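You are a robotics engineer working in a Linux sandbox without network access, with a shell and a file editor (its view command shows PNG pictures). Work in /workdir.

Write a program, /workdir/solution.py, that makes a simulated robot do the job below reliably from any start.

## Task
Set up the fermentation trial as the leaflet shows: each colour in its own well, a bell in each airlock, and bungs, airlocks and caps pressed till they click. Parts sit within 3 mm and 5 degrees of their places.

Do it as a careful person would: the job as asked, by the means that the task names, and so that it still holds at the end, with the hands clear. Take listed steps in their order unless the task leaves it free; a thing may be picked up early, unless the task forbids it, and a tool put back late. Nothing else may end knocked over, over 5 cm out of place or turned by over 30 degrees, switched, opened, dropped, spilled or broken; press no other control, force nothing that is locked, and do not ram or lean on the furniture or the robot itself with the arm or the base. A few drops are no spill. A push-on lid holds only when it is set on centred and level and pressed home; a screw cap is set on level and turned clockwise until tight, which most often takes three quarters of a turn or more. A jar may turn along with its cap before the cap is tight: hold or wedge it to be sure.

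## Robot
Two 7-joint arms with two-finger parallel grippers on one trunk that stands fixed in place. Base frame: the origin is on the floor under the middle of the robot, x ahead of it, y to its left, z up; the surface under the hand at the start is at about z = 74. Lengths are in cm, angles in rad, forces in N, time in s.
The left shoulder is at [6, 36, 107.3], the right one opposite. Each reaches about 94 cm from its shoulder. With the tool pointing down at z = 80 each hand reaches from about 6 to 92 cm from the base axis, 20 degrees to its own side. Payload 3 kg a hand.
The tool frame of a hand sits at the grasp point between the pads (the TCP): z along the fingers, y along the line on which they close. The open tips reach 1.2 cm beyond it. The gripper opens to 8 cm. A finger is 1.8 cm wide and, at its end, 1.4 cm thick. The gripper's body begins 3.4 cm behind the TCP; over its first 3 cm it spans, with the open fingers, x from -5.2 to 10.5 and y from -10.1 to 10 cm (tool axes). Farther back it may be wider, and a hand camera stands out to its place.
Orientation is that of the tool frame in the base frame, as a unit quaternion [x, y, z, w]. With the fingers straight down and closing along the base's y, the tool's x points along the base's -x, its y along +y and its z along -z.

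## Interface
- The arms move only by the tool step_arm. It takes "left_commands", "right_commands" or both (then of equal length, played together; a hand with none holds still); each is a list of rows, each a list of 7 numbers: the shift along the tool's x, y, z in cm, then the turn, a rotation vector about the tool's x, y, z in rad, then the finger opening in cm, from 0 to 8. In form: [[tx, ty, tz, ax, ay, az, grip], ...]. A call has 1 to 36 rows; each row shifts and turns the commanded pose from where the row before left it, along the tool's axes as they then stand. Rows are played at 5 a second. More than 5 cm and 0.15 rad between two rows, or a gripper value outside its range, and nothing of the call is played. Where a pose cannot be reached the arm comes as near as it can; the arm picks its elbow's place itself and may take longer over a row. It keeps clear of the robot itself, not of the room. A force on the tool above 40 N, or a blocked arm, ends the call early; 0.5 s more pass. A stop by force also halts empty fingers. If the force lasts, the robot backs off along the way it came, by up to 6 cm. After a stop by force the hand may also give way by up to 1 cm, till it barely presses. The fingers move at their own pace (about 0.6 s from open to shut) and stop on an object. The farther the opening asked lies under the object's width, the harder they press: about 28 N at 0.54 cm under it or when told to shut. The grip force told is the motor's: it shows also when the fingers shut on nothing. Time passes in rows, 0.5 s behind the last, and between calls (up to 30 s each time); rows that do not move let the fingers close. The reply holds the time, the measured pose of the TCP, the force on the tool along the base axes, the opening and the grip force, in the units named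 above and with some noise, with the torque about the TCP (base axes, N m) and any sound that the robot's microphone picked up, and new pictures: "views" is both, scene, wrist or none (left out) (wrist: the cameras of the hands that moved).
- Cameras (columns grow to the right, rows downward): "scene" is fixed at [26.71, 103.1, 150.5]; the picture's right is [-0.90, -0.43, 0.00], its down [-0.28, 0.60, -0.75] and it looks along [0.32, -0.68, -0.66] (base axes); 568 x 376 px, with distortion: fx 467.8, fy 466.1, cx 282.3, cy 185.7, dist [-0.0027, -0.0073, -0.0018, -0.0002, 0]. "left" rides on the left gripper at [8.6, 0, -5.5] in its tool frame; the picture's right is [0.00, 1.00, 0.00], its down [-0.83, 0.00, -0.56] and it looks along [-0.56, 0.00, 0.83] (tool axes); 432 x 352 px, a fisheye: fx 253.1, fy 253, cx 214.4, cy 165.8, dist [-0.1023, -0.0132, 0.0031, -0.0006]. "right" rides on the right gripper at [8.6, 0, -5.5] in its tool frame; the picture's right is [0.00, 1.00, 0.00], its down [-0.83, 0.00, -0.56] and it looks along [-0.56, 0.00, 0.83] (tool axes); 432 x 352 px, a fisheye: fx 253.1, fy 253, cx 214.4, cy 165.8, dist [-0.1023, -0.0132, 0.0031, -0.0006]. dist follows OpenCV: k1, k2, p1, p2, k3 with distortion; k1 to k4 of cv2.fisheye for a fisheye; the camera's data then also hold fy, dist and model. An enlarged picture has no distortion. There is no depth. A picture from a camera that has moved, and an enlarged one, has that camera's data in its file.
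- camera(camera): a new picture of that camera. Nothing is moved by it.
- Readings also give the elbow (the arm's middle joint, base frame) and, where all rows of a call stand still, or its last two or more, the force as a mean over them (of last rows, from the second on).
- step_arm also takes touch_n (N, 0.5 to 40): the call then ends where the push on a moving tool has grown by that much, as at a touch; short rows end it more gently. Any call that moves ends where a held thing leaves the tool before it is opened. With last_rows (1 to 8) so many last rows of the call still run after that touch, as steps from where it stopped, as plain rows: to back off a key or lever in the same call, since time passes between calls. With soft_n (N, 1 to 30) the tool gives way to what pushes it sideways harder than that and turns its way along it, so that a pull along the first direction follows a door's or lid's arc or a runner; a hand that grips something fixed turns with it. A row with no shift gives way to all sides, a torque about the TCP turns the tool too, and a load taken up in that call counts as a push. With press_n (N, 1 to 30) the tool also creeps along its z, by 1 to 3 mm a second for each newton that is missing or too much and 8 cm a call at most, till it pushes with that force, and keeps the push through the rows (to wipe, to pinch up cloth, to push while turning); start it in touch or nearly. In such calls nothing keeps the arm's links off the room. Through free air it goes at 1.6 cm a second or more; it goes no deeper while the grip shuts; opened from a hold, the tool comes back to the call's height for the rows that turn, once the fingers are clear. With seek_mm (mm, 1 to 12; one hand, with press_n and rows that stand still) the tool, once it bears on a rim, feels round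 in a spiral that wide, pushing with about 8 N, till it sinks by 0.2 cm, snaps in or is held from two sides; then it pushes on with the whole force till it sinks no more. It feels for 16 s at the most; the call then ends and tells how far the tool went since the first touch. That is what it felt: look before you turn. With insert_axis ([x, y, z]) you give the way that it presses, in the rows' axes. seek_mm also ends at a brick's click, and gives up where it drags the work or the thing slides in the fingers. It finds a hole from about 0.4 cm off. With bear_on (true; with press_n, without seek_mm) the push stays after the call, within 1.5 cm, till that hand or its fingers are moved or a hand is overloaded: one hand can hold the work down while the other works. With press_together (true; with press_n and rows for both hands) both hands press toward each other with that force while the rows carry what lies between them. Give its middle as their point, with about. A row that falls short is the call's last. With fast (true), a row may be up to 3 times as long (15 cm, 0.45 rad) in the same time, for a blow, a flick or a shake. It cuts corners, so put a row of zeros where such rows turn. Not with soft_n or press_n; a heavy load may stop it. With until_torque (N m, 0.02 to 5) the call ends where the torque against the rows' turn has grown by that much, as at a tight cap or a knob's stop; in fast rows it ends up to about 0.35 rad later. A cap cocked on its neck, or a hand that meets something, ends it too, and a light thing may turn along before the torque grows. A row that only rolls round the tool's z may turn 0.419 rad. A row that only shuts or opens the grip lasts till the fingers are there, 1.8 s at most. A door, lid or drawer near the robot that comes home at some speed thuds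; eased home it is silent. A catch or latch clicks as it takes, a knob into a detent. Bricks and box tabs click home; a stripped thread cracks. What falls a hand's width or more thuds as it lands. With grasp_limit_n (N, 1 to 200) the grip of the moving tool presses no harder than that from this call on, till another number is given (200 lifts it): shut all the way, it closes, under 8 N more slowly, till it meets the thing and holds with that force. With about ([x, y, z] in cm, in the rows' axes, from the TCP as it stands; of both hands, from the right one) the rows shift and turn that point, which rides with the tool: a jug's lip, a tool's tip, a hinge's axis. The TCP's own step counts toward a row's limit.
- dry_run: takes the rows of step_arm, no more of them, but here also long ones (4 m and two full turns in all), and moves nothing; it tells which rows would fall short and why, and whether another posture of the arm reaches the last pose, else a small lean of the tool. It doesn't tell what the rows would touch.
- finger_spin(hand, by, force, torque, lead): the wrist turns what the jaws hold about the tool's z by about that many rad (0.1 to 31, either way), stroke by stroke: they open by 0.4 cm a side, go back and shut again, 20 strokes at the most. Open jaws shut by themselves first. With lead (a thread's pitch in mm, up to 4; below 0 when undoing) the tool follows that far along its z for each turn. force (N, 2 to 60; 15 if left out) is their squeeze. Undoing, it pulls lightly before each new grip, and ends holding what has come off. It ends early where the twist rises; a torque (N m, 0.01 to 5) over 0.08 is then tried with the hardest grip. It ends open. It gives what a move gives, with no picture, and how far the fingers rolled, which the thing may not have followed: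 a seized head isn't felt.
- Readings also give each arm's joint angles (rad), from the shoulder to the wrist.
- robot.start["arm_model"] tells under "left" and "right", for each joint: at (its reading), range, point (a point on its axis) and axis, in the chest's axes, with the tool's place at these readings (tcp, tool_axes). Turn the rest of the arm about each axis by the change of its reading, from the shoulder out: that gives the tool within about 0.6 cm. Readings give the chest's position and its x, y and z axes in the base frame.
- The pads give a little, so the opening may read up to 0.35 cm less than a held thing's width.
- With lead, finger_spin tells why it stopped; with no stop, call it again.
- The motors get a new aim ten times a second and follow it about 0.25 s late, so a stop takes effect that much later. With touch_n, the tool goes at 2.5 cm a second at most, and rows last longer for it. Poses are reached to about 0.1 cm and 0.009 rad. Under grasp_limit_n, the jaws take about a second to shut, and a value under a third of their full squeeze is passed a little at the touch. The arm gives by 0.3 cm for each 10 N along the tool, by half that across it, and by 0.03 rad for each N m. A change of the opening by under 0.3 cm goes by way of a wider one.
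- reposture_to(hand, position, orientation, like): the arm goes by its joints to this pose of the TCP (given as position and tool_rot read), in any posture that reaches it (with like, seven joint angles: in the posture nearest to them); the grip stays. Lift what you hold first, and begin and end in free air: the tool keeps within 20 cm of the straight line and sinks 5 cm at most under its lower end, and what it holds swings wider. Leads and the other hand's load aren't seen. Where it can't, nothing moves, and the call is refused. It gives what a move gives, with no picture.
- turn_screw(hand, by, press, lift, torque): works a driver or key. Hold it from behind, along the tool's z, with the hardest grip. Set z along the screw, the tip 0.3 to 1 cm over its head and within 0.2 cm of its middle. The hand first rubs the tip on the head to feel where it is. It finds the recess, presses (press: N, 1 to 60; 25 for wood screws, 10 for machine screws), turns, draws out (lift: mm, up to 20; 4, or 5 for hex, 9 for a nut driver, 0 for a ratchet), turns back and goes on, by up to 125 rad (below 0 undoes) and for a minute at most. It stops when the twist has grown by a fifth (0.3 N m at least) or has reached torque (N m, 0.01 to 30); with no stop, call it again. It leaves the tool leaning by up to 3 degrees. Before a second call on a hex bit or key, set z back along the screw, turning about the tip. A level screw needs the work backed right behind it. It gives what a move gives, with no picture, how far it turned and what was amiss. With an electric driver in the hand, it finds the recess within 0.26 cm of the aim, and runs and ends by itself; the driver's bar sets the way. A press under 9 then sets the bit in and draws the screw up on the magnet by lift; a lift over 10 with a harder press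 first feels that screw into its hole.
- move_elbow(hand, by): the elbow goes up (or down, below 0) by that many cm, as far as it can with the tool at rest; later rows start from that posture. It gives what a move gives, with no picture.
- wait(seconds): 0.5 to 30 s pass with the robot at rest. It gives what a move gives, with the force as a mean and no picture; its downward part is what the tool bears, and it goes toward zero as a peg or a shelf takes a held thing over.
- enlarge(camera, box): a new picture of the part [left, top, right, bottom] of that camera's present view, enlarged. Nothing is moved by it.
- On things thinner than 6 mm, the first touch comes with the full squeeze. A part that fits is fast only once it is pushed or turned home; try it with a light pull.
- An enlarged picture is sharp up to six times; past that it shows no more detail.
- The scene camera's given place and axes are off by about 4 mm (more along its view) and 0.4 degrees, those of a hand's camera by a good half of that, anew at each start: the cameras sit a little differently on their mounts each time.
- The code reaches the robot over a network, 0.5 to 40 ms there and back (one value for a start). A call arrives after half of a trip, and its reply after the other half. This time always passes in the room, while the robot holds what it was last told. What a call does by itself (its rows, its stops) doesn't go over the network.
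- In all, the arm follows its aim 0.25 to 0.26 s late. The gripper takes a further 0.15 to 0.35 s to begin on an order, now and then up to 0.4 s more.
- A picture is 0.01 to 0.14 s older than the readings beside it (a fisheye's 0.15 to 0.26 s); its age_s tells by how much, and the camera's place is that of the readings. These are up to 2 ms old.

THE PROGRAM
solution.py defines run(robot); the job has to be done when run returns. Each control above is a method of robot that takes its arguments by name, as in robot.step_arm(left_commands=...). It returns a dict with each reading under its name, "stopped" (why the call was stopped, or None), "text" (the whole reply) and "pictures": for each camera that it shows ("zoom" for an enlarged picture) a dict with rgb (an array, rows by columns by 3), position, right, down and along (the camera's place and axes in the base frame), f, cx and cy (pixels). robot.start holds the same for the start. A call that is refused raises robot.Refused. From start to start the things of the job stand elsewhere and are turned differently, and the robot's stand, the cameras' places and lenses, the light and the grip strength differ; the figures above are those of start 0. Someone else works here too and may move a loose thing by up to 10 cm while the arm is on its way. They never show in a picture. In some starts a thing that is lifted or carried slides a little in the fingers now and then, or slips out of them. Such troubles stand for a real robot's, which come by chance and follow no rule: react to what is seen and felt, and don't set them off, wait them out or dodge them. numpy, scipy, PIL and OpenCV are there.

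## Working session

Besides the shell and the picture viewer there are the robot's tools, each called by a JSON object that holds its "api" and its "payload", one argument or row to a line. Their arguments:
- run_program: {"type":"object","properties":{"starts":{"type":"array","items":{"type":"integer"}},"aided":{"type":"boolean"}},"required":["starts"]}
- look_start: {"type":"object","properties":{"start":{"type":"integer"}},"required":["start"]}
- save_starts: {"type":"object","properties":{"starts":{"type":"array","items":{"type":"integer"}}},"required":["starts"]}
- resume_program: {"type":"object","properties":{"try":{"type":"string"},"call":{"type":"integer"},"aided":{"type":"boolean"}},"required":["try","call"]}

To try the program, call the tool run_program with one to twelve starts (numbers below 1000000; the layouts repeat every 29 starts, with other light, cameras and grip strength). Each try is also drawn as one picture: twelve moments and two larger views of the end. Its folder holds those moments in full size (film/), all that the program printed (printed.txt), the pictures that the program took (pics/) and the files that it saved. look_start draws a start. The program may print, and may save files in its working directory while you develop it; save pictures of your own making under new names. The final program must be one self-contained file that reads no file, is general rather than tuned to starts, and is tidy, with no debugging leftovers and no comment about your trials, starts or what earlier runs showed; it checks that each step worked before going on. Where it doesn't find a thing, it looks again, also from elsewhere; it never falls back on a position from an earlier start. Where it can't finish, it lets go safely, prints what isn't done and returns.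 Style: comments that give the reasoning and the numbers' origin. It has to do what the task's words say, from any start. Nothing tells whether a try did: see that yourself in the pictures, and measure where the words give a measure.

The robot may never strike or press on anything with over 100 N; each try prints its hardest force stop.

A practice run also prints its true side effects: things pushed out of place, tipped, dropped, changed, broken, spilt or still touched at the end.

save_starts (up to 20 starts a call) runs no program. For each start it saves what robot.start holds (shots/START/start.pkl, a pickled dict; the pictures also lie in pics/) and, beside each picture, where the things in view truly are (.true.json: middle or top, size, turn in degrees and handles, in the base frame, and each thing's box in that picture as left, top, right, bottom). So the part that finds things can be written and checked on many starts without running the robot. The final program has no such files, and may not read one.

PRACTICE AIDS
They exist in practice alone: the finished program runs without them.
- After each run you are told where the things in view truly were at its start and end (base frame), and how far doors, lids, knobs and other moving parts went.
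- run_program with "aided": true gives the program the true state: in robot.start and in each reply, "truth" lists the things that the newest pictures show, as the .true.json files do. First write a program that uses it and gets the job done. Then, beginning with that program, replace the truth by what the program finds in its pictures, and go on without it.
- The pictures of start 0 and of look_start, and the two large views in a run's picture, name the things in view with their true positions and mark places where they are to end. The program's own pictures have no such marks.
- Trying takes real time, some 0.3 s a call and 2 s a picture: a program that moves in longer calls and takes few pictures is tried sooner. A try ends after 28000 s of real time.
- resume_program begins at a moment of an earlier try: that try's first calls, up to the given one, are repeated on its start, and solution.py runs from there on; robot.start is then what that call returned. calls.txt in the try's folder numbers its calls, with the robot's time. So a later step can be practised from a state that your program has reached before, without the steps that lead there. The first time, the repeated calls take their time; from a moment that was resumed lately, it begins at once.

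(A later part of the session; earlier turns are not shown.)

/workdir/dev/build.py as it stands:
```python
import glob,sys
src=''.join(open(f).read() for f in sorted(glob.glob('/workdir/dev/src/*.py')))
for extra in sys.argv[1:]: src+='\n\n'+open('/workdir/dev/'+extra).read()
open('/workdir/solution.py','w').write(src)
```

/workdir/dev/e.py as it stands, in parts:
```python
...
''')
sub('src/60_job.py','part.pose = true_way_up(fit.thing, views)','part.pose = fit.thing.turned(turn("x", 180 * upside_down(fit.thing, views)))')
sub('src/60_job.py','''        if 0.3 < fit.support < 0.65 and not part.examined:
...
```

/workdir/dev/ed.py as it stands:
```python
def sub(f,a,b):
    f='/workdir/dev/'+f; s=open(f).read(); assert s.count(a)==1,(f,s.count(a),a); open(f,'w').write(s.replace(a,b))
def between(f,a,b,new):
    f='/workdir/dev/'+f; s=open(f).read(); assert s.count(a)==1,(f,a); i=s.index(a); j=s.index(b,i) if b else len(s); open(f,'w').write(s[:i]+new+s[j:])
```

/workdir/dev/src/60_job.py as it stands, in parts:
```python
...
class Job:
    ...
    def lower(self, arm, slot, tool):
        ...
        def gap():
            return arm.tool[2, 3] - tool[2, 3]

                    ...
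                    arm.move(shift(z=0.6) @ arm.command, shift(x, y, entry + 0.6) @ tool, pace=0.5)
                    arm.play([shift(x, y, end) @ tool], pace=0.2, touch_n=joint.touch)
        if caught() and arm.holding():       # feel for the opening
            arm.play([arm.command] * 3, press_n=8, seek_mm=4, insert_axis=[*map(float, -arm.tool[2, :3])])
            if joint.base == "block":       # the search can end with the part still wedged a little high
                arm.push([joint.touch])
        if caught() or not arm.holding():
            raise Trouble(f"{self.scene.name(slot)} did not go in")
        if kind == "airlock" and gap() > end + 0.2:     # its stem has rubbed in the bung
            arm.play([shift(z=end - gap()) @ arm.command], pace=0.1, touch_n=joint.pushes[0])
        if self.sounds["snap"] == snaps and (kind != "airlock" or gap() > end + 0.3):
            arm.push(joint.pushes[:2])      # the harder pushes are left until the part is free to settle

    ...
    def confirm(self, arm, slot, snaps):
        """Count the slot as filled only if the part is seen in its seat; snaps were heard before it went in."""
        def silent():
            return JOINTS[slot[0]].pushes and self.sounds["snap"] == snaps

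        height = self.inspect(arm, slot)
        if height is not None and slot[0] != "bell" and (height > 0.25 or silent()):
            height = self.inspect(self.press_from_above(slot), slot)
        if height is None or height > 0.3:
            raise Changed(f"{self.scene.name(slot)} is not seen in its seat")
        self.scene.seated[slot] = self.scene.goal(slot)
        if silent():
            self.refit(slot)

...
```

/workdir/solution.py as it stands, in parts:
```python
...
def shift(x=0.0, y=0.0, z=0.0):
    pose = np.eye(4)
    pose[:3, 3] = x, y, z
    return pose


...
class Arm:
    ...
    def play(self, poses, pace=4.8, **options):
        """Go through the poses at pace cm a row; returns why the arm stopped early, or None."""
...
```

View /workdir/pics/s.png

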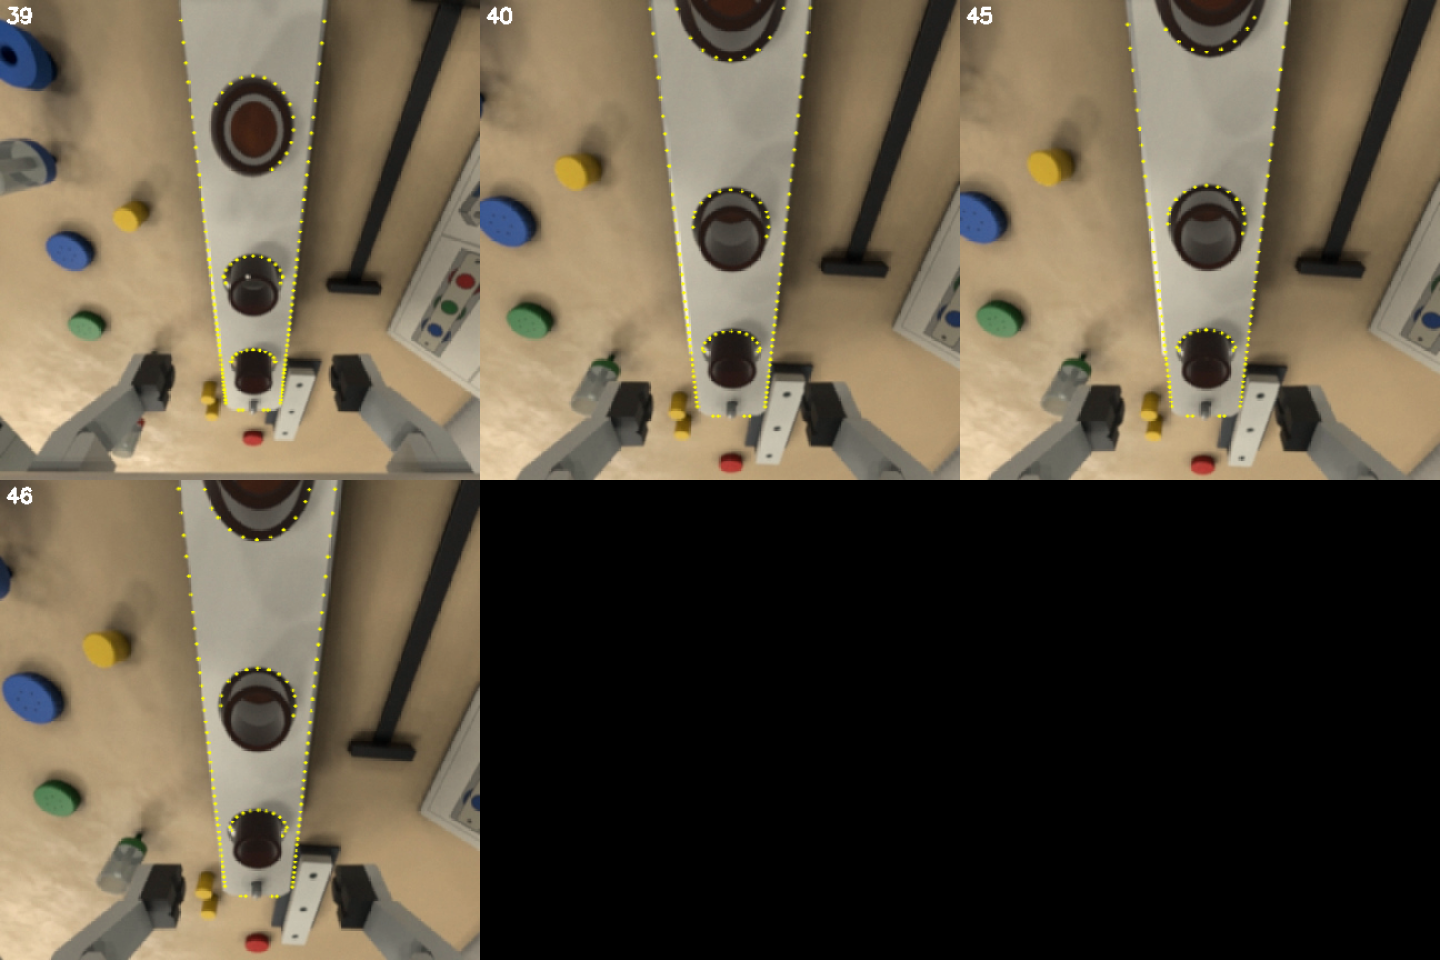

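```bash
cd /workdir/dev; python - <<'EOF'
import sys; sys.path.insert(0,'/workdir/dev')
from ed import *
f='src/60_job.py'
sub(f,'''        if kind == "airlock" and gap() > end + 0.2:     # its stem has rubbed in the bung
            arm.play([shift(z=end - gap()) @ arm.command], pace=0.1, touch_n=joint.pushes[0])
        if self.sounds["snap"] == snaps and (kind != "airlock" or gap() > end + 0.3):
''','''        if kind == "airlock":
            for force in joint.pushes:
                if gap() > end + 0.2:       # its stem rubs in the bung
                    arm.play([shift(z=end - gap()) @ arm.command], pace=0.1, touch_n=force)
        elif self.sounds["snap"] == snaps:
''')
sub(f,'''        if height is None or height > 0.3:
''','''        # The plate's far end is seen at a grazing angle; on a pin or a neck its middle would be 1 cm high.
        if height is None or height > (0.65 if slot[0] == "plate" else 0.3):
''')
EOF
python build.py; python lint.py; grep -n -i -E "trial|start|run |earlier|debug|truth|open\(|pickle" ../solution.py | cut -c1-150; cat src/10_vision.py
```

```text
unused def run
returns lower
returns confirm
attrs never read set()
2082 lines
1:"""Sets up the fermentation trial: bottles, neck plate, bungs, airlocks, bells and caps.
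473:    rows, columns = (np.arange(n) + start for n, start in zip(shape, corner[::-1]))
507:        centre = (np.argwhere(mask).mean(0) + [span.start for span in window])[::-1]
593:def line_edge(start, end, inward, material, spacing):
594:    start, end = np.array(start, float), np.array(end, float)
595:    count = max(1, int(norm(end - start) / spacing))
596:    points = start + (np.arange(count)[:, None] + 0.5) / count * (end - start)
597:    return edge_rows(points, unit(end - start), inward, material)
726:        self.start = np.linalg.inv(self.frame) @ thing.pose
739:        self.thing.pose = self.frame @ motion(state[:3], state[3:6]) @ self.start
817:    starts = [part.turned(end) for end in ends] + [shift(z=0.8) @ part.turned(lean) for lean in leans]
819:    for start in starts:
820:        fit = Fit(part.at(start), views, [0.7, 0.7, 0.7, *angles], others, start @ shift(z=part.height() / 2))
847:def ramp(value, start, end):
848:    """0 up to start, growing to 1 at end and infinite beyond."""
849:    share = np.maximum((value - start) / (end - start), 0)
929:def crossings(side, start, end):
930:    """Paths from over start to over end, the low and direct ones first."""
931:    (swing_a, twist_a), (swing_b, twist_b) = swing_and_twist(start), swing_and_twist(end)
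933:    a, b = start[:3, 3], end[:3, 3]
966:        self._read(robot.start)
967:        self.first_view = self._view(robot.start["pictures"][name])
1476:        earlier = [other for step in STEPS[:list(JOINTS).index(slot[0])] for other in step if other not in self.seated]
1477:        gone = [part] + [loose for loose in self.loose if any(self.suits(loose, other) for other in earlier)]
1478:        return self.things(*gone) + [self.goal(other) for other in earlier]
2073:            print("The trial is set up.")


# ---------------------------------------------------------------- pictures

WOOD_COLOUR = np.array([150, 128, 95], np.float32)   # pictures are scaled to show the table so


def hues(rgb):
    """How strongly pixels show each colour; 1 is where it mixes half and half with the table."""
    red, green, blue = np.moveaxis(rgb / np.maximum(rgb.sum(-1, keepdims=True), 1.0), -1, 0)
    return {RED: (red - green - 0.67 * (green - blue)) / 0.13,
            GREEN: (green - np.maximum(red, blue)) / 0.05,
            BLUE: (blue - np.maximum(red, green)) / 0.05,
            YELLOW: (np.minimum(red, green) - blue - 0.09) / 0.11,
            WOOD: (red - blue) / 0.085}


def classify(rgb):
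    hue, brightest = hues(rgb), rgb.max(-1)
    dim = brightest < 58
    # Dim pixels need twice the hue: the brown bottles have a faint one of their own.
    tests = {colour: (hue[colour] > 1 + dim) & (brightest > 24) for colour in COLOUR_NAMES}
    tests.update({DARK: dim, WOOD: hue[WOOD] > 1})
    return np.select(list(tests.values()), list(tests), PALE).astype(np.uint8)


class Camera:
    """What is learnt about a hand camera: its error on the mount and its colour gain."""

    def __init__(self):
        self.correction = np.eye(4)
        self.gain = np.ones(3, np.float32)

    def balance(self, views):
        """Scale the colours so that the table looks typical."""
        grid = np.mgrid[80:350:4, 40:220:4].reshape(2, -1).T        # the picture above the fingers
        pixels = np.vstack([view.raw[grid[:, 1], grid[:, 0]] for view in views])
        x, y, _ = np.vstack([view.ground(grid, TABLE_Z) for view in views]).T
        # Under a colour cast wood may look grey, so it is first told by its place before the robot.
        wood = (x > 28) & (x < 76) & (np.abs(y) < 45)
        for _ in range(3):
            self.gain = WOOD_COLOUR / np.median(pixels[wood], 0)
            wood = classify(pixels * self.gain) == WOOD


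class View:
    """A picture from a hand camera, with the hand's pose, opening and load at that moment."""

    def __init__(self, picture, camera, tool, opening, load=()):
        self.camera, self.picture, self.tool, self.load = camera, picture, tool, list(load)
        self.raw = ndimage.gaussian_filter(picture["rgb"].astype(np.float32), (0.6, 0.6, 0))
        self.size = np.array(self.raw.shape[1::-1])
        self.focal = np.array([picture["f"], picture.get("fy", picture["f"])])
        self.centre = np.array([picture["cx"], picture["cy"]])
        self.fisheye = picture.get("model") == "fisheye"
        axes = np.array([picture["right"], picture["down"], picture["along"]]).T
        self.mount = motion(picture["position"], Rotation.from_matrix(axes).as_rotvec())
        self.hand = placed(tool, finger_solids(opening) + HAND_BODY[:1])

    @property
    def pose(self):
        return self.mount @ self.camera.correction

    @property
    def eye(self):
        return self.pose[:3, 3]

    def _bend(self, angle):
        """Distance from the picture's centre, in focal lengths, of a ray at this angle."""
        if not self.fisheye:
            return np.tan(np.minimum(angle, 1.5))
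        angle = np.minimum(angle, 1.3)      # the lens's polynomial folds back beyond this
        return angle * (1 + sum(k * angle ** (2 * i + 2) for i, k in enumerate(self.picture["dist"])))

    def project(self, points):
        seen = local(self.pose, points)
        angle = np.arctan2(norm(seen[..., :2]), seen[..., 2])
        return unit(seen[..., :2]) * self._bend(angle)[..., None] * self.focal + self.centre

    def rays(self, pixels):
        flat = (pixels - self.centre) / self.focal
        angles = np.linspace(0, 1.3, 400)
        angle = np.interp(norm(flat), self._bend(angles), angles)[..., None]
        return np.concatenate([unit(flat) * np.sin(angle), np.cos(angle)], -1) @ self.pose[:3, :3].T

    def ground(self, pixels, z):
        rays = self.rays(pixels)
        return self.eye + rays * (z - self.eye[2]) / np.minimum(rays[..., 2:], -1e-3)

    def scale(self, point):
        """Pixels per cm at a point."""
        return self.focal[0] / norm(point - self.eye)

    def contains(self, pixels, border=0):
        inside = ((pixels >= border) & (pixels <= self.size - 1 - border)).all(-1)
        # A fisheye's picture ends in a black ring 0.9 focal lengths from its centre.
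        return inside & (norm((pixels - self.centre) / self.focal) < (0.89 if self.fisheye else 9))

    def colours(self, pixels):
        where = pixels.astype(np.float32)
        return cv2.remap(self.raw, where[..., 0], where[..., 1], cv2.INTER_LINEAR,
                         borderMode=cv2.BORDER_REPLICATE) * self.camera.gain

    def labels(self, known=(), table=None):
        """The material in each pixel; HIDDEN where the hand, known things or the floor show."""
        coarse = np.stack(np.meshgrid(*(np.arange(1, n, 3.0) for n in self.size)), -1)
        rays = self.rays(coarse)
        hidden = ~self.contains(coarse) | blocked(self.hand, self.eye, rays, 0.4)
        hidden |= blocked(self.load + [solid for thing in known for solid in thing.solids()], self.eye, rays, 0.6)
        if table is not None:
            hidden |= table.inside(self.ground(coarse, TABLE_Z)) < 1.0
        hidden = cv2.resize(hidden.astype(np.uint8), tuple(self.size), interpolation=cv2.INTER_NEAREST)
        return np.where(hidden, np.uint8(HIDDEN), classify(self.raw * self.camera.gain))
```

```bash
cd /workdir/dev; cat src/20_find.py
```

```text
# ---------------------------------------------------------------- finding things

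MAP_STEP = 0.5
MAP_X, MAP_Y = np.arange(15, 120, MAP_STEP), np.arange(-85, 105, MAP_STEP)   # all that the arms reach
MAP = np.stack(np.meshgrid(MAP_X, MAP_Y, 0.0, indexing="ij"), -1)[:, :, 0]


def overhead(views, z, known=(), table=None):
    """Map of the level z: for each material, the share of the views that show it there."""
    votes = np.zeros((HIDDEN + 1,) + MAP.shape[:2], np.float32)
    points = MAP + z * UP
    for view in views:
        pixels = view.project(points).astype(np.float32)
        labels = cv2.remap(view.labels(known, table), pixels, None, cv2.INTER_NEAREST,
                           borderMode=cv2.BORDER_CONSTANT, borderValue=HIDDEN)
        # Near views are sharper and less often blocked.
        votes += (labels == np.arange(HIDDEN + 1)[:, None, None]) * (30 / norm(points - view.eye)) ** 3
    return votes[:HIDDEN] / np.maximum(votes[:HIDDEN].sum(0), 1e-6)


class Table:
    """The table top's outline: the hull of the largest patch of wood."""

    def __init__(self, views):
        wood = ndimage.binary_opening(overhead(views, TABLE_Z)[WOOD] > 0.6, iterations=2)
        patches, _ = ndimage.label(wood)
        cells = np.argwhere(patches == np.bincount(patches[wood]).argmax())
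        hull = cv2.fillConvexPoly(np.zeros(wood.shape, np.uint8), cv2.convexHull(cells[:, ::-1].astype(np.int32)), 1)
        self.depth = ndimage.distance_transform_edt(np.pad(hull, 1))[1:-1, 1:-1] * MAP_STEP

    def inside(self, points):
        """How far points lie within the table's edge (0 beyond it)."""
        cells = (points[..., :2] - MAP[0, 0, :2]) / MAP_STEP
        return ndimage.map_coordinates(self.depth, np.moveaxis(cells, -1, 0), order=1)


def best_match(pattern, headings):
    """Best place and heading on the maps for a pattern.

    pattern(x, y) lists (map, region, weight); the score adds up the regions' weighted means.
    """
    span = np.arange(-26, 26.1, MAP_STEP)
    grid = np.stack(np.meshgrid(span, span, 0.0, indexing="ij"), -1)[:, :, 0]
    best = (-np.inf, None)
    for heading in headings:
        x, y, _ = np.moveaxis(local(turn("z", heading), grid), -1, 0)
        score = sum(cv2.filter2D(layer, -1, (region * weight / region.sum()).astype(np.float32),
                                 borderType=cv2.BORDER_CONSTANT) for layer, region, weight in pattern(x, y))
        if score.max() > best[0]:
            cell = np.unravel_index(score.argmax(), score.shape)
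            best = (score.max(), shift(*MAP[cell][:2], TABLE_Z) @ turn("z", heading))
    return best


def within(x, y, half_length, half_width):
    return (np.abs(x) < half_length) & (np.abs(y) < half_width)


def from_wells(x, y):
    return np.min([np.hypot(x - well, y) for well in WELLS], 0)


def find_block(views, table):
    """The block, by its three rings, with their colours in the order of WELLS; or None."""
    shares = overhead(views, TABLE_Z + BLOCK_TOP, table=table)
    tinted = shares[[RED, GREEN, BLUE]].sum(0)

    def pattern(x, y):
        ring = np.abs(from_wells(x, y) - np.mean(RING)) < 0.35
        return [(tinted, ring, 0.6), (shares[PALE], within(x, y, 16, 4.4) & ~ring, 0.4)]

    score, pose = best_match(pattern, range(0, 180, 3))
    if score < 0.45:    # plain pale ground scores 0.4
        return None
    x, y, _ = np.moveaxis(local(pose, MAP), -1, 0)
    rings = [np.abs(np.hypot(x - well, y) - np.mean(RING)) < 0.5 for well in WELLS]
    block = Thing("block", pose=pose)
    block.rings = max(itertools.permutations((RED, GREEN, BLUE)),
                      key=lambda order: sum(shares[colour][ring].sum() for colour, ring in zip(order, rings)))
    return block


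def find_plate(views, known, table):
    """The plate, a pale strip with three holes; or None."""
    matches = []
    for lift in (STAND_TOP, 0.0, 3.2):      # the last for a plate that has fallen on something
        pale = overhead(views, TABLE_Z + lift + PLATE[2], known, table)[PALE]

        def pattern(x, y):
            strip, hole = within(x, y, *PLATE[:2]), from_wells(x, y)
            return [(pale, strip & (hole > NECK_HOLE), 1.0), (pale, hole < 1.4, -0.5),
                    (pale, within(x, y, 17.5, 4.3) & ~within(x, y, 16.2, 3.3), -0.5)]

        score, pose = best_match(pattern, range(0, 180, 3))
        matches.append((score, Thing("plate", pose=shift(z=lift) @ pose)))
    score, plate = max(matches, key=lambda match: match[0])
    return plate if score > 0.4 else None


def find_leaflet(views, known, table):
    """The leaflet, by its lower edge: paper behind it and wood before it; or None."""
    shares = overhead(views, TABLE_Z, known, table)

    def pattern(x, y):
        return [(shares[PALE], within(x, y - 3, 21, 3), 1.0), (shares[PALE], within(x, y + 1.2, 21, 1), -0.5),
                (shares[WOOD], within(np.abs(x) - 23.5, y - 1, 2, 2), 0.3)]

    score, pose = best_match(pattern, range(-135, -44, 3))    # it faces the robot
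    return Thing("leaflet", pose=pose) if score > 0.6 else None


def find_rack(views, known, table):
    """The airlock rack, a pale bar that only has to be kept clear of; or None."""
    pale = overhead(views, TABLE_Z + 3.3, known, table)[PALE]
    score, pose = best_match(lambda x, y: [(pale, within(x, y, 9.5, 2), 1.0)], range(0, 180, 3))
    return Thing("rack", pose=pose) if score > 0.7 else None


def paint(part, view):
    """The part as the view would show it: a patch of materials, and its top left pixel."""
    profile = PROFILES[part.kind]
    rings = profile[:, :1, None] * circle(16) + profile[:, 1:2, None] * UP
    pixels = view.project(carry(part.pose, rings))
    border = int(0.9 * view.scale(part.middle())) + 3
    corner = np.floor(pixels.min((0, 1))).astype(int) - border
    patch = np.zeros(np.ceil(pixels.max((0, 1)) - corner).astype(int)[::-1] + border, np.uint8)
    levels = (profile[:-1, 1] + profile[1:, 1]) / 2
    for face in np.argsort(-np.abs(levels - local(part.pose, view.eye)[2])):    # the far faces first
        material = {TINT: part.colour, CLEAR: PALE}.get(profile[face, 2], DARK)
        hull = cv2.convexHull(np.rint((pixels[face:face + 2].reshape(-1, 2) - corner) * 16).astype(np.int32))
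        cv2.fillConvexPoly(patch, hull, int(material), shift=4)
    return patch, corner


def crop(labels, corner, shape):
    rows, columns = (np.arange(n) + start for n, start in zip(shape, corner[::-1]))
    outside = ((rows < 0) | (rows >= labels.shape[0]))[:, None] | (columns < 0) | (columns >= labels.shape[1])
    return np.where(outside, HIDDEN, labels.take(rows, 0, mode="clip").take(columns, 1, mode="clip"))


def likeness(part, view, labels):
    """Overlap (0 to 1) of the painted part with the picture, the view's weight, and what it shows there."""
    if not view.contains(view.project(part.middle())):
        return 0.0, 0.0, np.zeros(HIDDEN + 1)
    patch, corner = paint(part, view)
    seen = crop(labels, corner, patch.shape)
    something = (seen != WOOD) & (seen != HIDDEN)
    body = (patch != WOOD) & (seen != HIDDEN)
    halo = (cv2.distanceTransform(np.uint8(patch == WOOD), cv2.DIST_L2, 3) < 0.8 * view.scale(part.middle()))
    # Another material than expected counts a little: blur, glints and labels cause that.
    hits = (body & (seen == patch)).sum() * 0.7 + (body & something).sum() * 0.3
    overlap = hits / max((body | (halo & something)).sum(), 1)
    weight = (body.sum() / (patch != WOOD).sum()) ** 2 * view.scale(part.middle()) ** 2
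    return overlap, weight, np.bincount(seen[halo], minlength=HIDDEN + 1)


def rate(part, sights):
    overlaps, weights, counts = zip(*(likeness(part, *sight) for sight in sights))
    # The constant, a third of a full view's weight, holds back guesses from mere glimpses.
    return np.dot(overlaps, weights) / (sum(weights) + 10), sum(counts)


def patches(view, labels):
    """(centre pixel, area in square cm, count of each material) of all that is not table."""
    # The seam between red and grey has the table's hue, so thin gaps are closed first.
    something = ndimage.binary_opening(ndimage.binary_closing((labels != WOOD) & (labels != HIDDEN)), iterations=2)
    marks, _ = ndimage.label(something)
    for number, window in enumerate(ndimage.find_objects(marks), 1):
        mask = marks[window] == number
        centre = (np.argwhere(mask).mean(0) + [span.start for span in window])[::-1]
        area = mask.sum() / view.scale(view.ground(centre, TABLE_Z + 2)) ** 2
        if area > 2.0:    # half of a bell seen from above
            yield centre, area, np.bincount(labels[window][mask], minlength=HIDDEN + 1)


def attitudes(kind):
    yield resting(kind, "upright")
    if kind in ("bung", "airlock"):     # a cap or a bell has the same outline either way up
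        yield resting(kind, "inverted")
    yield from (resting(kind, "lying", heading) for heading in range(0, 360, 30))


def guesses(view, labels):
    """For each patch in one view, the best fitting pose of each kind of part that it may be."""
    for centre, area, counts in patches(view, labels):
        colour = max(COLOUR_NAMES, key=lambda colour: counts[colour])
        main = counts.argmax()
        if main == YELLOW:
            kinds = ["bell"]
        elif main == PALE:
            kinds = ["airlock"]
        else:
            kinds = ["bottle"] if area > 24 else ["bung", "cap"] if main != DARK else []
        for kind in kinds:
            options = []
            for rest in attitudes(kind):
                part = Thing(kind, colour, rest)
                z = part.middle()[2]
                part.pose = shift(*view.ground(centre, z)[:2]) @ rest
                for _ in range(2):      # line up the centre of what would be in sight
                    patch, corner = paint(part, view)
                    shown = np.argwhere((patch != WOOD) & (crop(labels, corner, patch.shape) != HIDDEN))
                    painted = shown.mean(0)[::-1] + corner if len(shown) else centre
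                    part.pose = shift(*(view.ground(centre, z) - view.ground(painted, z))) @ part.pose
                options.append((likeness(part, view, labels)[0], part))
            # One view often cannot tell standing from lying, so upright is always kept too.
            best = max(options, key=lambda option: option[0])
            yield from (part for overlap, part in {id(o): o for o in (options[0], best)}.values() if overlap > 0.4)


def polish(part, sights):
    """Slide and turn a part to where it agrees best with all views; returns that agreement."""
    score = rate(part, sights)[0]
    for step in (0.8, 0.4, 0.2):
        moves = [shift(x=step), shift(y=step)] + ([turn("z", 20 * step)] if part.lying() else [])
        for move in moves + [np.linalg.inv(move) for move in moves]:
            about = shift(*part.middle())
            moved = part.at(about @ move @ np.linalg.inv(about) @ part.pose)
            better = rate(moved, sights)[0]
            if better > score:
                score, part.pose = better, moved.pose
    return score


def find_parts(views, known, table):
    """All round parts on the table, the surest first."""
    sights = [(view, view.labels(known, table)) for view in views]
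    rated = [(*rate(part, sights), part) for sight in sights for part in guesses(*sight)]
    candidates = []
    for score, counts, part in sorted(rated, key=lambda entry: -entry[0]):
        if score < 0.25 or any(other.kind == part.kind and norm(other.middle() - part.middle()) < 2
                               and dot(other.pose[:3, 2], part.pose[:3, 2]) > 0.5 for other in candidates):
            continue
        if part.kind != "bell":     # an airlock's thin band shows its colour in few of the views
            part.colour = max((RED, GREEN, BLUE), key=lambda colour: counts[colour])
        part.score = polish(part, sights) + 0.03 * part.pose[2, 2]     # in doubt it stands upright
        candidates.append(part)
    found = []
    for part in sorted(candidates, key=lambda part: -part.score):
        room = 0.8 * PROFILES[part.kind][:, 0].max()
        if part.score > 0.35 and all(distance(solid, part.middle()) > room
                                     for other in found for solid in other.solids()):
            found.append(part)
    return found
```

{"api": "run_program", "payload": {
  "starts": [204,215],
  "aided": false
}}

```text
start 204: the program ran to its end; ended at 1182 s after 623 calls; force stops 0; side effects: none; picture: runs/048_start204/film.png
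truly, at the start (base frame, cm): bottle block middle [52.6, 7.2, 79.9], turned 17.0 degrees; neck plate middle [78.8, 1.9, 76.0], turned -88.0 degrees; red label bottle middle [68.1, 42.8, 79.9], turned -91.0 degrees; airlock bell middle [59.3, -30.6, 75.4], turned 42.0 degrees; green label bottle middle [55.3, 43.8, 79.9], turned -11.0 degrees; airlock bell middle [78.8, -41.4, 75.4], turned -16.0 degrees; blue label bottle middle [71.2, 31.1, 79.9], turned -139.0 degrees; airlock bell middle [88.4, -23.9, 75.4], turned -169.0 degrees; red bung middle [53.4, 27.2, 75.5], turned 115.0 degrees; red airlock middle [49.5, -30.2, 77.7], turned 63.0 degrees; red dust cap middle [67.0, -18.4, 74.7], turned -174.0 degrees; green bung middle [69.8, 52.7, 75.5], turned 19.0 degrees; green airlock middle [65.3, -34.3, 77.7], turned 156.0 degrees; green dust cap middle [50.2, -13.7, 74.7], turned 64.0 degrees; blue bung middle [72.2, 21.1, 75.5], turned 86.0 degrees; blue airlock middle [59.5, -10.3, 77.7], turned -179.0 degrees
truly, at the end (base frame, cm): bottle block middle [52.5, 7.4, 79.9], turned 18.0 degrees; neck plate middle [52.4, 7.5, 84.2], turned 18.0 degrees; red label bottle middle [44.4, 4.8, 80.7], turned -65.0 degrees; airlock bell middle [52.6, 7.4, 91.0], turned 72.0 degrees; green label bottle middle [52.5, 7.4, 80.7], turned -53.0 degrees; airlock bell middle [44.5, 4.7, 91.0], turned 32.0 degrees; blue label bottle middle [60.6, 10.1, 80.7], turned -163.0 degrees; airlock bell middle [60.6, 10.2, 91.0], turned -146.0 degrees; red bung middle [44.4, 4.8, 86.6], turned 85.0 degrees; red airlock middle [44.4, 4.8, 89.6], turned -130.0 degrees; red dust cap middle [44.4, 4.8, 93.2], turned -151.0 degrees; green bung middle [52.5, 7.4, 86.6], turned -24.0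 degrees; green airlock middle [52.5, 7.4, 89.6], turned -163.0 degrees; green dust cap middle [52.5, 7.4, 93.2], turned 106.0 degrees; blue bung middle [60.6, 10.1, 86.6], turned 73.0 degrees; blue airlock middle [60.6, 10.1, 89.6], turned -143.0 degrees
Trying again: the right arm stopped short.
The plate has slipped out of the fingers.
Trying again: the red airlock did not come up with the hand.
The red airlock has slipped out of the fingers.
The trial is set up.

start 215: the program ran to its end; ended at 874 s after 474 calls; force stops 0; side effects: none; picture: runs/048_start215/film.png
truly, at the start (base frame, cm): bottle block middle [61.3, 13.6, 79.9], turned -90.0 degrees; neck plate middle [78.5, 15.0, 76.0], turned -90.0 degrees; red label bottle middle [73.0, 47.6, 79.9], turned 103.0 degrees; airlock bell middle [84.5, -22.7, 75.4], turned 129.0 degrees; green label bottle middle [66.1, 64.9, 79.9], turned -29.0 degrees; airlock bell middle [51.2, 15.2, 75.4], turned 28.0 degrees; blue label bottle middle [70.9, 20.0, 79.9], turned -86.0 degrees; airlock bell middle [71.2, 3.0, 75.4], turned -12.0 degrees; red bung middle [56.0, 39.7, 75.5], turned -131.0 degrees; red airlock middle [87.2, -9.1, 77.7], turned -132.0 degrees; red dust cap middle [44.0, -13.9, 74.7], turned -85.0 degrees; green bung middle [73.9, 54.8, 75.5], turned 171.0 degrees; green airlock middle [78.2, -35.3, 77.7], turned 9.0 degrees; green dust cap middle [64.4, -27.2, 74.7], turned 101.0 degrees; blue bung middle [68.5, 34.6, 75.5], turned 70.0 degrees; blue airlock middle [67.8, -19.2, 77.7], turned 79.0 degrees
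truly, at the end (base frame, cm): bottle block middle [61.3, 13.6, 79.9], turned -90.0 degrees; neck plate middle [61.4, 13.6, 84.2], turned -90.0 degrees; red label bottle middle [61.2, 22.1, 80.7], turned 80.0 degrees; airlock bell middle [61.3, 5.0, 91.0], turned 147.0 degrees; green label bottle middle [61.3, 13.5, 80.7], turned -89.0 degrees; airlock bell middle [61.3, 13.5, 91.0], turned -14.0 degrees; blue label bottle middle [61.3, 5.0, 80.7], turned -80.0 degrees; airlock bell middle [61.2, 22.1, 91.0], turned 5.0 degrees; red bung middle [61.2, 22.1, 86.6], turned -155.0 degrees; red airlock middle [61.2, 22.1, 89.6], turned -156.0 degrees; red dust cap middle [61.2, 22.1, 93.2], turned -66.0 degrees; green bung middle [61.3, 13.5, 86.6], turned 136.0 degrees; green airlock middle [61.3, 13.5, 89.6], turned 52.0 degrees; green dust cap middle [61.3, 13.5, 93.2], turned 131.0 degrees; blue bung middle [61.3, 5.0, 86.6], turned 34.0 degrees; blue airlock middle [61.3, 5.0, 89.6], turned 102.0 degrees
The trial is set up.
```

```bash
cd /workdir/dev; cp ../solution.py solution_048.py; md5sum ../solution.py; ls ../runs/048_start204 ../runs/048_start204/film; tail -3 ../runs/048_start204/calls.txt
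```

```text
1d973ea5e3abd34f2c58eddbea4e1a15  ../solution.py
../runs/048_start204:
calls.txt
film
film.png
pics
printed.txt
solution.py

../runs/048_start204/film:
00_0s.png
01_37s.png
02_74s.png
03_116s.png
04_193s.png
05_306s.png
06_381s.png
07_527s.png
08_722s.png
09_945s.png
10_1057s.png
11_1182s.png
621 1175.4 s enlarge
622 1181.0 s step_arm
623 1182.5 s reposture_to
```

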